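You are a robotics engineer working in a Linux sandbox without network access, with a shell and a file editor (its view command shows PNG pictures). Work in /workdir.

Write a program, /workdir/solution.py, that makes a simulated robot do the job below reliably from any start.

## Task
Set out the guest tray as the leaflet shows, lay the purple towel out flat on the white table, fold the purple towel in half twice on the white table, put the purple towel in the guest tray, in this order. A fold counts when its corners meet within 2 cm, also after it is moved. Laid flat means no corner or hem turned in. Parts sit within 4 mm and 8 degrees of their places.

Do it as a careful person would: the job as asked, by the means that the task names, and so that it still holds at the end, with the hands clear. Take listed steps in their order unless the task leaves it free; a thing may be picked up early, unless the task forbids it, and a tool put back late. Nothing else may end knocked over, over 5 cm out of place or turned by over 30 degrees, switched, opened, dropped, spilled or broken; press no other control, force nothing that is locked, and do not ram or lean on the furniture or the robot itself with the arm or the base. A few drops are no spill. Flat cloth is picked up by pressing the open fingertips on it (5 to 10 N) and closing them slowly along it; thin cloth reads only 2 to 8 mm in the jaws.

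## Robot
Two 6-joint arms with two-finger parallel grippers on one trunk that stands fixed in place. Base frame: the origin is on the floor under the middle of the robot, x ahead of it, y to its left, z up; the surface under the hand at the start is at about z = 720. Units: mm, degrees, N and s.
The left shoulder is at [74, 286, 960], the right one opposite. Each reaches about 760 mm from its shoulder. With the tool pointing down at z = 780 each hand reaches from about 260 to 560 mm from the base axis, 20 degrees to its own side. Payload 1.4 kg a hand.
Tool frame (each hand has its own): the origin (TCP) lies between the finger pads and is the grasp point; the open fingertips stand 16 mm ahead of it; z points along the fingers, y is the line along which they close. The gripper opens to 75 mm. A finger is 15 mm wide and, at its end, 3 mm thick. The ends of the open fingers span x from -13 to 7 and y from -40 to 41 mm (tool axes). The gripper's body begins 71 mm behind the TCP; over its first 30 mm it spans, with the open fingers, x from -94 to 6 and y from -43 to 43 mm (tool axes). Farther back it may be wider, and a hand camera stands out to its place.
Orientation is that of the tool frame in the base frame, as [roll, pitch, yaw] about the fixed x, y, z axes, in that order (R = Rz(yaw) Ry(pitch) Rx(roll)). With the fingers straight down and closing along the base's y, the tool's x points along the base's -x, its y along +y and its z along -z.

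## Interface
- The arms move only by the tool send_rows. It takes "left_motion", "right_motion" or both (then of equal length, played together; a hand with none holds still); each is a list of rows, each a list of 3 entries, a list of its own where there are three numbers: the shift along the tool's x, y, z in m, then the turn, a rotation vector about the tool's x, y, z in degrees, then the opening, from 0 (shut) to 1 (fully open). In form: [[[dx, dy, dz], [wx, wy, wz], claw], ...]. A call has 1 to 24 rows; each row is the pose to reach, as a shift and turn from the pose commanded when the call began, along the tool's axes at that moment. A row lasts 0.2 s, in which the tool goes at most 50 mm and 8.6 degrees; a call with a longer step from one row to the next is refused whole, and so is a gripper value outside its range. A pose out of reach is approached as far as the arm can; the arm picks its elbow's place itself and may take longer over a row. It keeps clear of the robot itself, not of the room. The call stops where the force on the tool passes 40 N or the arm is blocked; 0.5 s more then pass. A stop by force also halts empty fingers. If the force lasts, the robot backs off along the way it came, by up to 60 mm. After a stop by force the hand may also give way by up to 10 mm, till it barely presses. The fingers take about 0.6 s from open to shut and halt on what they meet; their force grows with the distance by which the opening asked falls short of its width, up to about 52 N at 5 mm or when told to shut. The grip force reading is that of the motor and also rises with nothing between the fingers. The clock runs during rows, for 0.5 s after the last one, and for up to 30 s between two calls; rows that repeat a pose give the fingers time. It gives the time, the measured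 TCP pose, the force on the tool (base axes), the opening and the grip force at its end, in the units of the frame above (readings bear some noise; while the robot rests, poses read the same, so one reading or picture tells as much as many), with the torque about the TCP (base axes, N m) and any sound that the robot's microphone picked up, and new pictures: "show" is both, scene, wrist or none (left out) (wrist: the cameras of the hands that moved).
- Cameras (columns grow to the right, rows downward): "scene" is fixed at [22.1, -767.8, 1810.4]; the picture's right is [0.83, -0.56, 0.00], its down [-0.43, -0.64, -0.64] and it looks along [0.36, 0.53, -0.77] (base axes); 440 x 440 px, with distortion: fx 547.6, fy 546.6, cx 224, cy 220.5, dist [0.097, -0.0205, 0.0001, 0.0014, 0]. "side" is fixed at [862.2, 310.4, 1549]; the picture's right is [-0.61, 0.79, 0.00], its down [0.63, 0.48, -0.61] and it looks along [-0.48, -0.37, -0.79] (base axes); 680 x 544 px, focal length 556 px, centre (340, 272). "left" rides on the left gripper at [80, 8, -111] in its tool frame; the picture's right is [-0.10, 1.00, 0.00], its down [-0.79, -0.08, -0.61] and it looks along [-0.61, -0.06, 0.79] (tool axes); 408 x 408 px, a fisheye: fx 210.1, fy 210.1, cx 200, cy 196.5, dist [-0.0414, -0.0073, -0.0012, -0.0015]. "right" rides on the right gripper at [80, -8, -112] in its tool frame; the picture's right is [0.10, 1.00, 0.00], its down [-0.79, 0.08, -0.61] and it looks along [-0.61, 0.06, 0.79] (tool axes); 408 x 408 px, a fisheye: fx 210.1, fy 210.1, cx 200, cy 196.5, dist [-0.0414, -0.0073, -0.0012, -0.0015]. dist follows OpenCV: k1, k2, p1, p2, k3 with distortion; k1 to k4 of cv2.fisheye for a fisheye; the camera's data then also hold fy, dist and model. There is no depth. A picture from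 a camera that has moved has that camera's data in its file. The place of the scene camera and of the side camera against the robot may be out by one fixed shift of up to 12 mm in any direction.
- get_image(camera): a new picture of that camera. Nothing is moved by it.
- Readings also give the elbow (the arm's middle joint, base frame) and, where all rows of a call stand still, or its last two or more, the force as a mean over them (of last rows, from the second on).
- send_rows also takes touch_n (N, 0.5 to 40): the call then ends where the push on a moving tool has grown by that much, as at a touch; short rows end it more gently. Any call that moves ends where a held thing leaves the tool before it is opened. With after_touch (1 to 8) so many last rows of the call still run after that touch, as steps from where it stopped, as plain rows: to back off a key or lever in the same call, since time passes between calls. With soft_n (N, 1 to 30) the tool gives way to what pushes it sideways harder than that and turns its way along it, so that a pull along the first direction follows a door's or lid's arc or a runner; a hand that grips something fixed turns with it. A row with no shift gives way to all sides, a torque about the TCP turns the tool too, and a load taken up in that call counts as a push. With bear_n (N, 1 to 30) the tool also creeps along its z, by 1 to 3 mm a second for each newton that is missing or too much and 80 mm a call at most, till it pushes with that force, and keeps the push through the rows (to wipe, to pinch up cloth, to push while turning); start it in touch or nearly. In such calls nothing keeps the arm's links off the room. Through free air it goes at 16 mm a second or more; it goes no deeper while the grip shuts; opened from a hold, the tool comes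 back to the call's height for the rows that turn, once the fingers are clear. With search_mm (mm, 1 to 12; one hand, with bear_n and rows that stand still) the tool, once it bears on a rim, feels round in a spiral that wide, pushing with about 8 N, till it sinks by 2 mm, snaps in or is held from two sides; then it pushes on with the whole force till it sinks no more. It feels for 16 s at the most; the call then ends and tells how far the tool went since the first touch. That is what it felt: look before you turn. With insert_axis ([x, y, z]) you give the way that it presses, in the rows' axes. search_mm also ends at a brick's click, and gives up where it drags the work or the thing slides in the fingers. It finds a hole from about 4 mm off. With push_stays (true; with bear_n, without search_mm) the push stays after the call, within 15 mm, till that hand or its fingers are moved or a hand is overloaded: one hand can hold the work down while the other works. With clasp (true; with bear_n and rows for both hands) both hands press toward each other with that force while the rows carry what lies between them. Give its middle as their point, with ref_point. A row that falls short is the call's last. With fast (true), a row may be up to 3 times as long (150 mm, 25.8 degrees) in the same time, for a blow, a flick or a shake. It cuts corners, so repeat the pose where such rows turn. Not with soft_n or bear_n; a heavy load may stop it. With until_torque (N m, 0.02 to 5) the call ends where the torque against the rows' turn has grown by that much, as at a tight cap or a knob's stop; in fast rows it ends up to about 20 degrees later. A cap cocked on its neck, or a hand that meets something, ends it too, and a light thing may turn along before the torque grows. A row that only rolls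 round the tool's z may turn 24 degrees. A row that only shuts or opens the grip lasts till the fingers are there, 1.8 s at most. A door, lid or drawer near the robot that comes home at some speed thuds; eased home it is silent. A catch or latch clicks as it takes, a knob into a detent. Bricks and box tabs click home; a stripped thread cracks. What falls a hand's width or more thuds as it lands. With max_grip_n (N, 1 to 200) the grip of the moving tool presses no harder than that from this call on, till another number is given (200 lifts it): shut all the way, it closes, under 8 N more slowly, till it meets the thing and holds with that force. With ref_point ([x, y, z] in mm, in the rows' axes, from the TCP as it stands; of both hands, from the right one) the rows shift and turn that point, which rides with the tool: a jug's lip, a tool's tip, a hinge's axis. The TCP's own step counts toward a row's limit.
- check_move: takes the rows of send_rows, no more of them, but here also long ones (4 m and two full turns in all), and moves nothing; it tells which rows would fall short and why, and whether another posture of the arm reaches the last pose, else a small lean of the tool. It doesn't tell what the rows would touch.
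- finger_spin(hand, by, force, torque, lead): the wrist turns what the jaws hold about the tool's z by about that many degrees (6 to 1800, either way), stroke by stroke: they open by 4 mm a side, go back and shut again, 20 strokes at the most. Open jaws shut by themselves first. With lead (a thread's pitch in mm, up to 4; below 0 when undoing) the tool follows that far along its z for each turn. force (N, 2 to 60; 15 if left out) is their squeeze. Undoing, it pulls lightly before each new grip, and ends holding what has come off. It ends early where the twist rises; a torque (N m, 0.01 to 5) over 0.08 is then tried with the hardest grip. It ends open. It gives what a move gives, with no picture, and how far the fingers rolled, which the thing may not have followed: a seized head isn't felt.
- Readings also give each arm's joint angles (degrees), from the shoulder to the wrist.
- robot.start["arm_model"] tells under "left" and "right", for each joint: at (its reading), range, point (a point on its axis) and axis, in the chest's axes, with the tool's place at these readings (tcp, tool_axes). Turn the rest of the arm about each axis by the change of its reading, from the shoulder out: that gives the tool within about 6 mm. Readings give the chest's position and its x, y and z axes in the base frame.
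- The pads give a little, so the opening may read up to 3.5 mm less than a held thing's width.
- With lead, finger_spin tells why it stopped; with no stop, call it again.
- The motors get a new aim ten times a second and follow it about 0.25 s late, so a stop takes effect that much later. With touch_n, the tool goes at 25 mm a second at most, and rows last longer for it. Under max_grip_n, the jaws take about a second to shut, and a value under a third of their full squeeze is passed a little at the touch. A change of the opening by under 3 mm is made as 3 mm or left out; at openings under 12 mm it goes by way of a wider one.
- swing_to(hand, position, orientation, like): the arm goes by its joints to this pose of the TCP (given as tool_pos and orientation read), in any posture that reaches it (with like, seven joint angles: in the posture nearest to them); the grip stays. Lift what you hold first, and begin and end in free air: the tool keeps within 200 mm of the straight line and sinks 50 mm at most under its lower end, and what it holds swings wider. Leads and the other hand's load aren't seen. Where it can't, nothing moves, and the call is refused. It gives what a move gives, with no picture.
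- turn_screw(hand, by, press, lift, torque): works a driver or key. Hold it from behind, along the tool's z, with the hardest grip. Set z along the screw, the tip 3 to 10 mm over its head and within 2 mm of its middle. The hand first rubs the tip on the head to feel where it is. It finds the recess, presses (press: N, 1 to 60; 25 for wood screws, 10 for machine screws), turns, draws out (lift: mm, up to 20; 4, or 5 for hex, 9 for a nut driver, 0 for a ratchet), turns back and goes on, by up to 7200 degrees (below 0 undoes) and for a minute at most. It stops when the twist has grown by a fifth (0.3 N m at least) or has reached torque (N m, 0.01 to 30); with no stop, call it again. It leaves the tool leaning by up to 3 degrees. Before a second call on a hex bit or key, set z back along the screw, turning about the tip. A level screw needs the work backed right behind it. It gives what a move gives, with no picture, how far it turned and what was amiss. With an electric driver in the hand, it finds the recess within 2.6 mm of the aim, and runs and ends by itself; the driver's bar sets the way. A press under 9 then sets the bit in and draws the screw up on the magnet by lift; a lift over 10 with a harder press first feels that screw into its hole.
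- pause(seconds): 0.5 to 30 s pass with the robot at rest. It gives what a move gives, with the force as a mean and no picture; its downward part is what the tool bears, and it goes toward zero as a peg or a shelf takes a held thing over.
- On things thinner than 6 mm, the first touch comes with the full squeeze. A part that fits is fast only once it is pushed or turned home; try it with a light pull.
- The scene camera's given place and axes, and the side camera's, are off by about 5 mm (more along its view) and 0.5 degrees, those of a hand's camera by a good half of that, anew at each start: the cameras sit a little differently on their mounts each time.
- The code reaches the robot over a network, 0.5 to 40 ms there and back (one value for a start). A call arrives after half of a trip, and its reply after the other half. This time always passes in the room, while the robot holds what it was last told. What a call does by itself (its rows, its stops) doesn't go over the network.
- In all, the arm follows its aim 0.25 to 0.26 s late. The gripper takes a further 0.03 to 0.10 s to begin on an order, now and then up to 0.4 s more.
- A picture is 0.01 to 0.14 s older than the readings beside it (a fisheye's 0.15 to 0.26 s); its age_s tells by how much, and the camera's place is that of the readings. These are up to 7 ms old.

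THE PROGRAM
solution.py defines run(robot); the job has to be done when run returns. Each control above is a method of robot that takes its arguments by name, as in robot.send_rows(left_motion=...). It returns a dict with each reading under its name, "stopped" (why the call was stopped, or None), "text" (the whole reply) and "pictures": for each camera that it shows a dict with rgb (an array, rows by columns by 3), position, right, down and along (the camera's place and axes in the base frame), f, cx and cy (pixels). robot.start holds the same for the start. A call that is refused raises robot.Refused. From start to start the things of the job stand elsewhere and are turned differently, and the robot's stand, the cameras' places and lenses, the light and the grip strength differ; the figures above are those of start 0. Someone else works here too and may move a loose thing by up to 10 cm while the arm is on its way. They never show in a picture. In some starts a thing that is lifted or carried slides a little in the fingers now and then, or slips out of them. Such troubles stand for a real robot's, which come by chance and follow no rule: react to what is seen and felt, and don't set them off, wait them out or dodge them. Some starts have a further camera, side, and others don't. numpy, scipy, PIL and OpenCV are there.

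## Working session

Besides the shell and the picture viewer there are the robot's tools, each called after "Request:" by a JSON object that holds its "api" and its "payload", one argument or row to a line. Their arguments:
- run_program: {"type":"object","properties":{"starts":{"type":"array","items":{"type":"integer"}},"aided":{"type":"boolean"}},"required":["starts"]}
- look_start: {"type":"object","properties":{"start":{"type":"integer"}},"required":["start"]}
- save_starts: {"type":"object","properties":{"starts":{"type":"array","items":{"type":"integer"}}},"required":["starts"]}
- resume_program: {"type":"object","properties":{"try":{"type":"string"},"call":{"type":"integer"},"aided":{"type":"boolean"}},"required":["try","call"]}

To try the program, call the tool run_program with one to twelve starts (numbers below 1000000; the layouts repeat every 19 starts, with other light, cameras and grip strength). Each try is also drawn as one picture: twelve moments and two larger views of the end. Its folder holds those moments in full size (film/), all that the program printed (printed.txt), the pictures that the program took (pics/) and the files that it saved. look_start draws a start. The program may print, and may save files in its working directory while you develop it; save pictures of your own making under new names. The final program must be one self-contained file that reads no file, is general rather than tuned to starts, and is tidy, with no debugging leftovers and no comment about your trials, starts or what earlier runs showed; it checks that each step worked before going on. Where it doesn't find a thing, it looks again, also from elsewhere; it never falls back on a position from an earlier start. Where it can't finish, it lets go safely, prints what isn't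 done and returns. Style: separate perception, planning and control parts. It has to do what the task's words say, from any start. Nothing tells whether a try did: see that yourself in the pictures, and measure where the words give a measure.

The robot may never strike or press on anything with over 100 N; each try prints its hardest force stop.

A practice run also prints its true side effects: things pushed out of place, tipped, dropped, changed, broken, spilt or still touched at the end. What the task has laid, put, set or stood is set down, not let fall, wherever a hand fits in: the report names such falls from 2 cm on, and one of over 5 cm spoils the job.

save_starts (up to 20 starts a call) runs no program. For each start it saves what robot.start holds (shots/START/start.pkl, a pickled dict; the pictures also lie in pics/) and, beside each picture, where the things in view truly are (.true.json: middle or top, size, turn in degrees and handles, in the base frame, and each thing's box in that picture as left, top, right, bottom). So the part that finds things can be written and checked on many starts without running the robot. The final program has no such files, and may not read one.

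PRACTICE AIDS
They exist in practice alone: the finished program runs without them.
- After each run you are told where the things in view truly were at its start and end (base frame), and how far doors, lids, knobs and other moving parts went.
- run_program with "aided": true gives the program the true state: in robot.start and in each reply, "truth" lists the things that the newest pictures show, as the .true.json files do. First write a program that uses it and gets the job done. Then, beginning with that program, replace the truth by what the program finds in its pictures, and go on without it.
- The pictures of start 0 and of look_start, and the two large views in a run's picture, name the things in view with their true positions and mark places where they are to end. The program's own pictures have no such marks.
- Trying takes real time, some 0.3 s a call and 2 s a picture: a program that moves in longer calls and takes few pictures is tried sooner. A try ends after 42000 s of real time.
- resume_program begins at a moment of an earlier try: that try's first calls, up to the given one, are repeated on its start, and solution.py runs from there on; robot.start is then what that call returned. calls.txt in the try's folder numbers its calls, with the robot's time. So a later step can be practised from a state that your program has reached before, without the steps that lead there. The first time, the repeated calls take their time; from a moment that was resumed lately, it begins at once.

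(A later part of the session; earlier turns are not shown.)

Request:
{"api": "run_program", "payload": {
  "starts": [0,1,4,6,8,10,12,14,15,18],
  "aided": true
}}

```text
start 0: the program ran to its end; ended at 224 s after 138 calls; force stops 0; side effects: none; picture: runs/030_start0/film.png
truly, at the start (base frame, mm): small shampoo bottle middle [465.0, -385.0, 770.0], turned -83.0 degrees; small conditioner bottle middle [530.0, -315.0, 770.0], turned -84.0 degrees; small body wash bottle middle [530.0, -385.0, 770.0], turned -97.0 degrees; small lotion bottle middle [465.0, -315.0, 770.0], turned -97.0 degrees; china soap dish middle [375.0, -323.0, 736.0], turned -88.0 degrees; guest soap middle [290.0, -395.0, 739.0], turned -92.0 degrees; cotton pad jar middle [387.0, -403.0, 756.0], turned -90.0 degrees; wooden jar lid middle [278.0, -320.0, 737.0], turned -88.0 degrees; purple towel middle [584.0, 277.0, 733.0], its own corners [[713.0, 147.0, 727.0], [669.0, 414.0, 723.0], [427.0, 391.0, 725.0], [495.0, 143.0, 723.0]], 53% lying open; white table top [615.0, -260.0, 720.0], turned -90.0 degrees; guest tray top [405.0, -55.0, 734.0], turned -90.0 degrees; green work board middle [395.0, -190.0, 724.0], turned -90.0 degrees; bamboo guest tray middle [405.0, -112.0, 741.0], turned -90.0 degrees; guest tray leaflet middle [755.0, -262.0, 853.0], turned -97.0 degrees
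truly, at the end (base frame, mm): small shampoo bottle middle [500.0, -173.0, 776.0], turned -16.0 degrees; small conditioner bottle middle [436.0, -173.0, 776.0], turned -116.0 degrees; small body wash bottle middle [436.0, -328.0, 744.0], turned 4.0 degrees; small lotion bottle middle [493.0, -366.0, 744.0], turned -153.0 degrees; china soap dish middle [373.0, -323.0, 736.0], turned -90.0 degrees; guest soap middle [290.0, -395.0, 739.0], turned -92.0 degrees; cotton pad jar middle [387.0, -403.0, 756.0], turned -90.0 degrees; wooden jar lid middle [278.0, -320.0, 737.0], turned -88.0 degrees; purple towel middle [584.0, 277.0, 733.0], its own corners [[713.0, 147.0, 727.0], [669.0, 414.0, 723.0], [427.0, 391.0, 725.0], [495.0, 143.0, 723.0]], 53% lying open; white table top [615.0, -260.0, 720.0], turned -90.0 degrees; guest tray top [405.0, -55.0, 734.0], turned -90.0 degrees; green work board middle [395.0, -190.0, 724.0], turned -90.0 degrees; bamboo guest tray middle [405.0, -112.0, 741.0], turned -90.0 degrees; guest tray leaflet middle [755.0, -262.0, 853.0], turned -97.0 degrees
Trying again: DROPPED shampoo bottle at 12/14.
Trying again: DROPPED body wash bottle at 16/25.
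Trying again: the fingers have no room at the body wash bottle.
Trying again: the fingers have no room at the body wash bottle.
Trying again: the fingers have no room at the body wash bottle.
Trying again: the fingers have no room at the body wash bottle.
Trying again: the fingers have no room at the body wash bottle.
Trying again: the fingers have no room at the body wash bottle.
failed, see out.txt

start 1: the program ran to its end; ended at 169 s after 95 calls; force stops 0; side effects: none; picture: runs/030_start1/film.png
truly, at the start (base frame, mm): small shampoo bottle middle [420.0, -409.0, 770.0], turned 45.0 degrees; small conditioner bottle middle [495.0, -301.0, 770.0], turned 177.0 degrees; small body wash bottle middle [480.0, -385.0, 770.0], turned -97.0 degrees; small lotion bottle middle [396.0, -299.0, 770.0], turned -4.0 degrees; china soap dish middle [325.0, -323.0, 736.0], turned -88.0 degrees; guest soap middle [240.0, -395.0, 739.0], turned -92.0 degrees; cotton pad jar middle [337.0, -403.0, 756.0], turned -90.0 degrees; wooden jar lid middle [228.0, -320.0, 737.0], turned -88.0 degrees; purple towel middle [547.0, 276.0, 733.0], its own corners [[581.0, 96.0, 727.0], [695.0, 342.0, 723.0], [482.0, 459.0, 725.0], [399.0, 215.0, 723.0]], 54% lying open; white table top [565.0, -260.0, 720.0], turned -90.0 degrees; guest tray top [355.0, -55.0, 734.0], turned -90.0 degrees; bamboo guest tray middle [355.0, -112.0, 741.0], turned -90.0 degrees; green work board middle [345.0, -190.0, 724.0], turned -90.0 degrees; guest tray leaflet middle [648.0, -135.0, 853.0], turned -89.0 degrees
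truly, at the end (base frame, mm): small shampoo bottle middle [452.0, -173.0, 776.0], turned 121.0 degrees; small conditioner bottle middle [424.0, -316.0, 744.0], turned 155.0 degrees; small body wash bottle middle [480.0, -385.0, 770.0], turned -97.0 degrees; small lotion bottle middle [396.0, -299.0, 770.0], turned -5.0 degrees; china soap dish middle [325.0, -323.0, 736.0], turned -88.0 degrees; guest soap middle [240.0, -395.0, 739.0], turned -92.0 degrees; cotton pad jar middle [337.0, -403.0, 756.0], turned -90.0 degrees; wooden jar lid middle [228.0, -320.0, 737.0], turned -88.0 degrees; purple towel middle [547.0, 276.0, 733.0], its own corners [[581.0, 96.0, 727.0], [695.0, 342.0, 723.0], [482.0, 459.0, 725.0], [399.0, 215.0, 723.0]], 54% lying open; white table top [565.0, -260.0, 720.0], turned -90.0 degrees; guest tray top [355.0, -55.0, 734.0], turned -90.0 degrees; green work board middle [345.0, -190.0, 724.0], turned -90.0 degrees; bamboo guest tray middle [355.0, -112.0, 741.0], turned -90.0 degrees; guest tray leaflet middle [648.0, -135.0, 853.0], turned -89.0 degrees
Trying again: DROPPED conditioner bottle at 9/18.
Trying again: the fingers have no room at the conditioner bottle.
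Trying again: the fingers have no room at the conditioner bottle.
Trying again: the fingers have no room at the conditioner bottle.
Trying again: the fingers have no room at the conditioner bottle.
Trying again: the fingers have no room at the conditioner bottle.
Trying again: the fingers have no room at the conditioner bottle.
Trying again: the fingers have no room at the conditioner bottle.
failed, see out.txt

start 4: the program ran to its end; ended at 362 s after 208 calls; force stops 0; side effects: none; picture: runs/030_start4/film.png
truly, at the start (base frame, mm): small shampoo bottle middle [416.0, -413.0, 770.0], turned -79.0 degrees; small conditioner bottle middle [493.0, -369.0, 770.0], turned -118.0 degrees; small body wash bottle middle [480.0, -435.0, 770.0], turned -97.0 degrees; small lotion bottle middle [415.0, -365.0, 770.0], turned -97.0 degrees; china soap dish middle [325.0, -373.0, 736.0], turned -88.0 degrees; guest soap middle [240.0, -445.0, 739.0], turned -92.0 degrees; cotton pad jar middle [337.0, -453.0, 756.0], turned -90.0 degrees; wooden jar lid middle [228.0, -370.0, 737.0], turned -88.0 degrees; purple towel middle [539.0, 226.0, 733.0], its own corners [[567.0, 45.0, 727.0], [689.0, 288.0, 723.0], [479.0, 411.0, 725.0], [389.0, 170.0, 723.0]], 54% lying open; white table top [565.0, -310.0, 720.0], turned -90.0 degrees; guest tray top [355.0, -105.0, 734.0], turned -90.0 degrees; bamboo guest tray middle [355.0, -162.0, 741.0], turned -90.0 degrees; green work board middle [345.0, -240.0, 724.0], turned -90.0 degrees
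truly, at the end (base frame, mm): small shampoo bottle middle [451.0, -221.0, 776.0], turned 82.0 degrees; small conditioner bottle middle [387.0, -220.0, 776.0], turned -112.0 degrees; small body wash bottle middle [302.0, -290.0, 751.0], turned 113.0 degrees; small lotion bottle middle [415.0, -365.0, 770.0], turned -97.0 degrees; china soap dish middle [325.0, -373.0, 736.0], turned -88.0 degrees; guest soap middle [240.0, -445.0, 739.0], turned -92.0 degrees; cotton pad jar middle [337.0, -453.0, 756.0], turned -90.0 degrees; wooden jar lid middle [228.0, -370.0, 737.0], turned -88.0 degrees; purple towel middle [539.0, 226.0, 733.0], its own corners [[567.0, 45.0, 727.0], [689.0, 288.0, 723.0], [479.0, 411.0, 725.0], [389.0, 170.0, 723.0]], 54% lying open; white table top [565.0, -310.0, 720.0], turned -90.0 degrees; guest tray top [355.0, -102.0, 734.0], turned -90.0 degrees; green work board middle [345.0, -240.0, 724.0], turned -90.0 degrees; bamboo guest tray middle [355.0, -159.0, 741.0], turned -90.0 degrees; guest tray leaflet middle [692.0, -210.0, 853.0], turned -85.0 degrees
Trying again: DROPPED shampoo bottle at 18/24.
Trying again: DROPPED body wash bottle at 17/17.
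Trying again: the body wash bottle isn't in the fingers.
Trying again: the body wash bottle isn't in the fingers.
Trying again: the body wash bottle isn't in the fingers.
Trying again: the body wash bottle isn't in the fingers.
Trying again: the body wash bottle isn't in the fingers.
Trying again: the body wash bottle isn't in the fingers.
failed, see out.txt

start 6: the program ran to its end; ended at 154 s after 80 calls; force stops 0; side effects: none; picture: runs/030_start6/film.png
truly, at the start (base frame, mm): small shampoo bottle middle [419.0, -410.0, 770.0], turned 89.0 degrees; small conditioner bottle middle [480.0, -365.0, 770.0], turned -84.0 degrees; small body wash bottle middle [480.0, -435.0, 770.0], turned -97.0 degrees; small lotion bottle middle [415.0, -365.0, 770.0], turned -97.0 degrees; china soap dish middle [325.0, -373.0, 736.0], turned -88.0 degrees; guest soap middle [240.0, -445.0, 739.0], turned -92.0 degrees; cotton pad jar middle [352.0, -469.0, 756.0], turned -22.0 degrees; wooden jar lid middle [228.0, -370.0, 737.0], turned -88.0 degrees; purple towel middle [524.0, 222.0, 733.0], its own corners [[579.0, 47.0, 727.0], [663.0, 305.0, 723.0], [438.0, 396.0, 725.0], [384.0, 144.0, 723.0]], 54% lying open; white table top [565.0, -310.0, 720.0], turned -90.0 degrees; guest tray top [355.0, -105.0, 734.0], turned -90.0 degrees; green work board middle [345.0, -240.0, 724.0], turned -90.0 degrees; bamboo guest tray middle [355.0, -162.0, 741.0], turned -90.0 degrees; guest tray leaflet middle [678.0, -303.0, 853.0], turned -97.0 degrees
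truly, at the end (base frame, mm): small shampoo bottle middle [393.0, -446.0, 744.0], turned -160.0 degrees; small conditioner bottle middle [480.0, -365.0, 770.0], turned -84.0 degrees; small body wash bottle middle [480.0, -435.0, 770.0], turned -97.0 degrees; small lotion bottle middle [415.0, -365.0, 770.0], turned -97.0 degrees; china soap dish middle [325.0, -373.0, 736.0], turned -88.0 degrees; guest soap middle [240.0, -445.0, 739.0], turned -92.0 degrees; cotton pad jar middle [352.0, -469.0, 756.0], turned -22.0 degrees; wooden jar lid middle [228.0, -370.0, 737.0], turned -88.0 degrees; purple towel middle [524.0, 222.0, 733.0], its own corners [[579.0, 47.0, 727.0], [663.0, 305.0, 723.0], [438.0, 396.0, 725.0], [384.0, 144.0, 723.0]], 54% lying open; white table top [565.0, -310.0, 720.0], turned -90.0 degrees; guest tray top [355.0, -105.0, 734.0], turned -90.0 degrees; green work board middle [345.0, -240.0, 724.0], turned -90.0 degrees; bamboo guest tray middle [355.0, -162.0, 741.0], turned -90.0 degrees; guest tray leaflet middle [678.0, -303.0, 853.0], turned -97.0 degrees
Trying again: DROPPED shampoo bottle at 7/14.
Trying again: the fingers have no room at the shampoo bottle.
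Trying again: the fingers have no room at the shampoo bottle.
Trying again: the fingers have no room at the shampoo bottle.
Trying again: the fingers have no room at the shampoo bottle.
Trying again: the fingers have no room at the shampoo bottle.
Trying again: the fingers have no room at the shampoo bottle.
Trying again: the fingers have no room at the shampoo bottle.
failed, see out.txt

start 8: the program ran to its end; ended at 475 s after 331 calls; force stops 0; side effects: none; picture: runs/030_start8/film.png
truly, at the start (base frame, mm): small shampoo bottle middle [415.0, -435.0, 770.0], turned -83.0 degrees; small conditioner bottle middle [480.0, -365.0, 770.0], turned -84.0 degrees; small body wash bottle middle [480.0, -435.0, 770.0], turned -97.0 degrees; small lotion bottle middle [415.0, -365.0, 770.0], turned -97.0 degrees; china soap dish middle [325.0, -373.0, 736.0], turned -88.0 degrees; guest soap middle [266.0, -464.0, 739.0], turned 86.0 degrees; cotton pad jar middle [337.0, -453.0, 756.0], turned -90.0 degrees; wooden jar lid middle [228.0, -370.0, 737.0], turned -88.0 degrees; purple towel middle [510.0, 218.0, 733.0], its own corners [[566.0, 43.0, 727.0], [649.0, 301.0, 723.0], [423.0, 392.0, 725.0], [370.0, 139.0, 723.0]], 54% lying open; white table top [565.0, -310.0, 720.0], turned -90.0 degrees; guest tray top [355.0, -105.0, 734.0], turned -90.0 degrees; green work board middle [345.0, -240.0, 724.0], turned -90.0 degrees; bamboo guest tray middle [355.0, -162.0, 741.0], turned -90.0 degrees; guest tray leaflet middle [675.0, -307.0, 853.0], turned -103.0 degrees
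truly, at the end (base frame, mm): small shampoo bottle middle [450.0, -223.0, 776.0], turned 22.0 degrees; small conditioner bottle middle [386.0, -223.0, 776.0], turned -34.0 degrees; small body wash bottle middle [322.0, -223.0, 776.0], turned 35.0 degrees; small lotion bottle middle [258.0, -223.0, 776.0], turned -98.0 degrees; china soap dish middle [283.0, -275.0, 745.0], turned -90.0 degrees; guest soap middle [286.0, -275.0, 753.0], turned 90.0 degrees; cotton pad jar middle [418.0, -275.0, 762.0], turned -135.0 degrees; wooden jar lid middle [418.0, -276.0, 792.0], turned 139.0 degrees; purple towel middle [510.0, 218.0, 733.0], its own corners [[566.0, 43.0, 727.0], [649.0, 301.0, 723.0], [423.0, 392.0, 725.0], [370.0, 139.0, 723.0]], 54% lying open; white table top [565.0, -310.0, 720.0], turned -90.0 degrees; guest tray top [355.0, -105.0, 734.0], turned -90.0 degrees; green work board middle [345.0, -240.0, 724.0], turned -90.0 degrees; bamboo guest tray middle [355.0, -162.0, 741.0], turned -90.0 degrees; guest tray leaflet middle [675.0, -307.0, 853.0], turned -103.0 degrees
Trying again: DROPPED shampoo bottle at 11/14.
Trying again: DROPPED body wash bottle at 11/31.
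Trying again: DROPPED soap dish at 3/11.
Trying again: the soap dish doesn't sit in its place.
Trying again: the soap doesn't sit in its place.

start 10: the program ran to its end; ended at 565 s after 414 calls; force stops 1, the hardest at 44 N; side effects: none; picture: runs/030_start10/film.png
truly, at the start (base frame, mm): small shampoo bottle middle [421.0, -505.0, 770.0], turned -33.0 degrees; small conditioner bottle middle [480.0, -415.0, 770.0], turned -84.0 degrees; small body wash bottle middle [480.0, -485.0, 770.0], turned -97.0 degrees; small lotion bottle middle [415.0, -415.0, 770.0], turned -97.0 degrees; china soap dish middle [325.0, -423.0, 736.0], turned -88.0 degrees; guest soap middle [240.0, -495.0, 739.0], turned -92.0 degrees; cotton pad jar middle [337.0, -503.0, 756.0], turned -90.0 degrees; wooden jar lid middle [228.0, -420.0, 737.0], turned -88.0 degrees; purple towel middle [490.0, 188.0, 733.0], its own corners [[517.0, 7.0, 727.0], [640.0, 249.0, 723.0], [431.0, 374.0, 725.0], [340.0, 132.0, 723.0]], 54% lying open; white table top [565.0, -360.0, 720.0], turned -90.0 degrees; guest tray top [355.0, -155.0, 734.0], turned -90.0 degrees; green work board middle [345.0, -290.0, 724.0], turned -90.0 degrees; bamboo guest tray middle [355.0, -212.0, 741.0], turned -90.0 degrees; guest tray leaflet middle [639.0, -300.0, 853.0], turned -88.0 degrees
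truly, at the end (base frame, mm): small shampoo bottle middle [450.0, -274.0, 776.0], turned -23.0 degrees; small conditioner bottle middle [386.0, -273.0, 776.0], turned -146.0 degrees; small body wash bottle middle [321.0, -273.0, 776.0], turned -164.0 degrees; small lotion bottle middle [257.0, -273.0, 776.0], turned -88.0 degrees; china soap dish middle [289.0, -324.0, 742.0], turned -90.0 degrees; guest soap middle [287.0, -324.0, 750.0], turned -90.0 degrees; cotton pad jar middle [417.0, -326.0, 762.0], turned -126.0 degrees; wooden jar lid middle [417.0, -326.0, 792.0], turned 160.0 degrees; purple towel middle [490.0, 188.0, 733.0], its own corners [[517.0, 7.0, 727.0], [640.0, 249.0, 723.0], [431.0, 374.0, 725.0], [340.0, 132.0, 723.0]], 54% lying open; white table top [565.0, -360.0, 720.0], turned -90.0 degrees; guest tray top [354.0, -155.0, 734.0], turned -90.0 degrees; green work board middle [345.0, -290.0, 724.0], turned -90.0 degrees; bamboo guest tray middle [354.0, -212.0, 741.0], turned -90.0 degrees; guest tray leaflet middle [639.0, -300.0, 853.0], turned -88.0 degrees
Trying again: DROPPED shampoo bottle at 15/19.
Trying again: a move of the right hand ended early (stopped in row 3 (right hand): the force on the tool passed its limit at 44 N (the readings are from after the stop); the commanded pose is now the measured one).
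Trying again: DROPPED body wash bottle at 17/17.
Trying again: the soap dish doesn't sit in its place.
Trying again: the soap dish doesn't sit in its place.
Trying again: DROPPED soap at 4/12.

start 12: the program ran to its end; ended at 412 s after 293 calls; force stops 0; side effects: none; picture: runs/030_start12/film.png
truly, at the start (base frame, mm): small shampoo bottle middle [407.0, -429.0, 770.0], turned -24.0 degrees; small conditioner bottle middle [475.0, -351.0, 770.0], turned 54.0 degrees; small body wash bottle middle [480.0, -435.0, 770.0], turned -97.0 degrees; small lotion bottle middle [415.0, -365.0, 770.0], turned -97.0 degrees; china soap dish middle [325.0, -373.0, 736.0], turned -88.0 degrees; guest soap middle [240.0, -445.0, 739.0], turned -92.0 degrees; cotton pad jar middle [337.0, -453.0, 756.0], turned -90.0 degrees; wooden jar lid middle [228.0, -370.0, 737.0], turned -88.0 degrees; purple towel middle [529.0, 217.0, 733.0], its own corners [[585.0, 42.0, 727.0], [668.0, 300.0, 723.0], [442.0, 391.0, 725.0], [389.0, 138.0, 723.0]], 54% lying open; white table top [565.0, -310.0, 720.0], turned -90.0 degrees; guest tray top [355.0, -105.0, 734.0], turned -90.0 degrees; bamboo guest tray middle [355.0, -162.0, 741.0], turned -90.0 degrees; green work board middle [345.0, -240.0, 724.0], turned -90.0 degrees
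truly, at the end (base frame, mm): small shampoo bottle middle [451.0, -223.0, 776.0], turned 24.0 degrees; small conditioner bottle middle [386.0, -224.0, 776.0], turned 84.0 degrees; small body wash bottle middle [322.0, -223.0, 776.0], turned -11.0 degrees; small lotion bottle middle [258.0, -223.0, 776.0], turned -80.0 degrees; china soap dish middle [290.0, -276.0, 742.0], turned -90.0 degrees; guest soap middle [289.0, -273.0, 750.0], turned -90.0 degrees; cotton pad jar middle [418.0, -275.0, 762.0], turned -153.0 degrees; wooden jar lid middle [418.0, -275.0, 792.0], turned 136.0 degrees; purple towel middle [529.0, 217.0, 733.0], its own corners [[585.0, 42.0, 727.0], [668.0, 300.0, 723.0], [442.0, 391.0, 725.0], [389.0, 138.0, 723.0]], 54% lying open; white table top [565.0, -310.0, 720.0], turned -90.0 degrees; guest tray top [355.0, -105.0, 734.0], turned -90.0 degrees; green work board middle [345.0, -240.0, 724.0], turned -90.0 degrees; bamboo guest tray middle [355.0, -162.0, 741.0], turned -90.0 degrees; guest tray leaflet middle [651.0, -344.0, 853.0], turned -91.0 degrees
Trying again: DROPPED shampoo bottle at 15/24.
Trying again: DROPPED body wash bottle at 6/22.
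Trying again: DROPPED jar at 14/14.

start 14: the program ran to its end; ended at 582 s after 425 calls; force stops 0; side effects: none; picture: runs/030_start14/film.png
truly, at the start (base frame, mm): small shampoo bottle middle [415.0, -435.0, 770.0], turned -83.0 degrees; small conditioner bottle middle [473.0, -402.0, 770.0], turned 173.0 degrees; small body wash bottle middle [472.0, -470.0, 770.0], turned -104.0 degrees; small lotion bottle middle [415.0, -365.0, 770.0], turned -97.0 degrees; china soap dish middle [325.0, -373.0, 736.0], turned -88.0 degrees; guest soap middle [258.0, -442.0, 739.0], turned 81.0 degrees; cotton pad jar middle [337.0, -453.0, 756.0], turned -90.0 degrees; wooden jar lid middle [228.0, -370.0, 737.0], turned -88.0 degrees; purple towel middle [519.0, 215.0, 733.0], its own corners [[580.0, 42.0, 727.0], [655.0, 303.0, 723.0], [426.0, 386.0, 725.0], [382.0, 131.0, 723.0]], 54% lying open; white table top [565.0, -310.0, 720.0], turned -90.0 degrees; guest tray top [355.0, -105.0, 734.0], turned -90.0 degrees; bamboo guest tray middle [355.0, -162.0, 741.0], turned -90.0 degrees; green work board middle [345.0, -240.0, 724.0], turned -90.0 degrees
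truly, at the end (base frame, mm): small shampoo bottle middle [450.0, -223.0, 776.0], turned 52.0 degrees; small conditioner bottle middle [386.0, -223.0, 776.0], turned -99.0 degrees; small body wash bottle middle [322.0, -223.0, 776.0], turned -8.0 degrees; small lotion bottle middle [258.0, -223.0, 776.0], turned 8.0 degrees; china soap dish middle [291.0, -273.0, 745.0], turned -90.0 degrees; guest soap middle [289.0, -275.0, 753.0], turned 89.0 degrees; cotton pad jar middle [417.0, -275.0, 762.0], turned -151.0 degrees; wooden jar lid middle [417.0, -275.0, 792.0], turned -111.0 degrees; purple towel middle [519.0, 215.0, 733.0], its own corners [[580.0, 42.0, 727.0], [655.0, 303.0, 723.0], [426.0, 386.0, 725.0], [382.0, 131.0, 723.0]], 54% lying open; white table top [565.0, -310.0, 720.0], turned -90.0 degrees; guest tray top [355.0, -105.0, 734.0], turned -90.0 degrees; green work board middle [345.0, -240.0, 724.0], turned -90.0 degrees; bamboo guest tray middle [355.0, -162.0, 741.0], turned -90.0 degrees; guest tray leaflet middle [674.0, -218.0, 853.0], turned -103.0 degrees
Trying again: DROPPED shampoo bottle at 5/27.
Trying again: DROPPED body wash bottle at 15/17.
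Trying again: the soap dish doesn't sit in its place.
Trying again: the soap dish doesn't sit in its place.
Trying again: the soap dish doesn't sit in its place.
Trying again: DROPPED lid at 8/12.

start 15: the program ran to its end; ended at 836 s after 581 calls; force stops 0; side effects: none; picture: runs/030_start15/film.png
truly, at the start (base frame, mm): small shampoo bottle middle [465.0, -485.0, 770.0], turned -83.0 degrees; small conditioner bottle middle [536.0, -403.0, 770.0], turned 105.0 degrees; small body wash bottle middle [531.0, -505.0, 770.0], turned 138.0 degrees; small lotion bottle middle [448.0, -434.0, 770.0], turned -6.0 degrees; china soap dish middle [375.0, -423.0, 736.0], turned -88.0 degrees; guest soap middle [290.0, -495.0, 739.0], turned -92.0 degrees; cotton pad jar middle [387.0, -503.0, 756.0], turned -90.0 degrees; wooden jar lid middle [278.0, -420.0, 737.0], turned -88.0 degrees; purple towel middle [588.0, 177.0, 733.0], its own corners [[658.0, 8.0, 727.0], [719.0, 272.0, 723.0], [486.0, 343.0, 725.0], [455.0, 87.0, 723.0]], 54% lying open; white table top [615.0, -360.0, 720.0], turned -90.0 degrees; guest tray top [405.0, -155.0, 734.0], turned -90.0 degrees; bamboo guest tray middle [405.0, -212.0, 741.0], turned -90.0 degrees; green work board middle [395.0, -290.0, 724.0], turned -90.0 degrees
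truly, at the end (base frame, mm): small shampoo bottle middle [501.0, -272.0, 776.0], turned -131.0 degrees; small conditioner bottle middle [438.0, -273.0, 776.0], turned 64.0 degrees; small body wash bottle middle [373.0, -273.0, 776.0], turned -137.0 degrees; small lotion bottle middle [309.0, -274.0, 776.0], turned 154.0 degrees; china soap dish middle [342.0, -326.0, 742.0], turned -90.0 degrees; guest soap middle [341.0, -324.0, 750.0], turned -90.0 degrees; cotton pad jar middle [468.0, -326.0, 762.0], turned -126.0 degrees; wooden jar lid middle [351.0, -380.0, 748.0], turned -110.0 degrees; purple towel middle [588.0, 177.0, 733.0], its own corners [[658.0, 8.0, 727.0], [719.0, 272.0, 723.0], [486.0, 343.0, 725.0], [455.0, 87.0, 723.0]], 54% lying open; white table top [615.0, -360.0, 720.0], turned -90.0 degrees; guest tray top [405.0, -155.0, 734.0], turned -90.0 degrees; green work board middle [395.0, -290.0, 724.0], turned -90.0 degrees; bamboo guest tray middle [405.0, -212.0, 741.0], turned -90.0 degrees; guest tray leaflet middle [736.0, -355.0, 853.0], turned -75.0 degrees
Trying again: DROPPED conditioner bottle at 11/11.
Trying again: the conditioner bottle has slipped out of the fingers.
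Trying again: DROPPED lotion bottle at 17/24.
Trying again: the soap dish has slipped out of the fingers.
Trying again: DROPPED lid at 9/12.
Trying again: the lid isn't in the fingers.
failed, see out.txt

start 18: the program ran to its end; ended at 483 s after 337 calls; force stops 0; side effects: none; picture: runs/030_start18/film.png
truly, at the start (base frame, mm): small shampoo bottle middle [428.0, -343.0, 770.0], turned 45.0 degrees; small conditioner bottle middle [480.0, -265.0, 770.0], turned -84.0 degrees; small body wash bottle middle [491.0, -368.0, 770.0], turned 47.0 degrees; small lotion bottle middle [415.0, -265.0, 770.0], turned -97.0 degrees; china soap dish middle [325.0, -273.0, 736.0], turned -88.0 degrees; guest soap middle [272.0, -354.0, 739.0], turned -6.0 degrees; cotton pad jar middle [337.0, -353.0, 756.0], turned -90.0 degrees; wooden jar lid middle [228.0, -270.0, 737.0], turned -88.0 degrees; purple towel middle [481.0, 336.0, 733.0], its own corners [[573.0, 177.0, 727.0], [598.0, 447.0, 723.0], [358.0, 486.0, 725.0], [362.0, 228.0, 723.0]], 53% lying open; white table top [565.0, -210.0, 720.0], turned -90.0 degrees; guest tray top [355.0, -5.0, 734.0], turned -90.0 degrees; bamboo guest tray middle [355.0, -62.0, 741.0], turned -90.0 degrees; green work board middle [345.0, -140.0, 724.0], turned -90.0 degrees; guest tray leaflet middle [646.0, -248.0, 853.0], turned -88.0 degrees
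truly, at the end (base frame, mm): small shampoo bottle middle [449.0, -123.0, 776.0], turned 153.0 degrees; small conditioner bottle middle [385.0, -123.0, 776.0], turned -69.0 degrees; small body wash bottle middle [321.0, -122.0, 776.0], turned -161.0 degrees; small lotion bottle middle [257.0, -122.0, 776.0], turned -8.0 degrees; china soap dish middle [288.0, -174.0, 744.0], turned -90.0 degrees; guest soap middle [287.0, -173.0, 753.0], turned -89.0 degrees; cotton pad jar middle [416.0, -176.0, 762.0], turned -152.0 degrees; wooden jar lid middle [416.0, -176.0, 792.0], turned 139.0 degrees; purple towel middle [481.0, 336.0, 733.0], its own corners [[573.0, 177.0, 727.0], [598.0, 447.0, 723.0], [358.0, 486.0, 725.0], [362.0, 228.0, 723.0]], 53% lying open; white table top [565.0, -210.0, 720.0], turned -90.0 degrees; guest tray top [354.0, -4.0, 734.0], turned -90.0 degrees; green work board middle [345.0, -140.0, 724.0], turned -90.0 degrees; bamboo guest tray middle [354.0, -61.0, 741.0], turned -90.0 degrees; guest tray leaflet middle [646.0, -248.0, 853.0], turned -88.0 degrees
Trying again: DROPPED shampoo bottle at 22/24.
Trying again: DROPPED body wash bottle at 14/34.
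Trying again: the soap dish doesn't sit in its place.
Trying again: DROPPED soap at 5/21.
```

```bash
cd /workdir && ls && wc -l src/*.py
```

```text
build.py
dbg.py
dry.py
dsum.sh
ed.py
exp
lastrun.py
lib.py
pics
pics.py
runs
shots
solution.py
src
start0
t1.py
t10.py
t11.py
t12.py
t13.py
t14.py
t15.py
t16.py
t17.py
t18.py
t2.py
t20.py
t21.py
t22.py
t23.py
t24.py
t25.py
t26.py
t27.py
t28.py
t29.py
t3.py
t30.py
t31.py
t32.py
t33.py
t34.py
t35.py
t36.py
t37.py
t38.py
t39.py
t4.py
t40.py
t41.py
t42.py
t43.py
t44.py
t45.py
t46.py
t47.py
t48.py
t49.py
t5.py
t50.py
t51.py
t52.py
t53.py
t54.py
t6.py
t60.py
t61.py
t62.py
t63.py
t64.py
t65.py
t66.py
t67.py
t68.py
t69.py
t7.py
t70.py
t71.py
t72.py
t73.py
t74.py
t75.py
t76.py
t77.py
t78.py
t8.py
t80.py
t81.py
t82.py
t83.py
t84.py
t85.py
t9.py
tmp
tools_mont.py
    94 src/a_geometry.py
    36 src/b_shapes.py
    86 src/b_shapes_parts.py
   182 src/c_camera.py
   100 src/d_tray.py
   226 src/e_parts.py
   146 src/f_towel.py
   118 src/g_kinematics.py
    50 src/h_plan.py
   166 src/i0_part_plan.py
   212 src/i_towel_plan.py
   224 src/j_control.py
    72 src/k_scene.py
   279 src/l_parts.py
   220 src/m_towel.py
  2211 total
```

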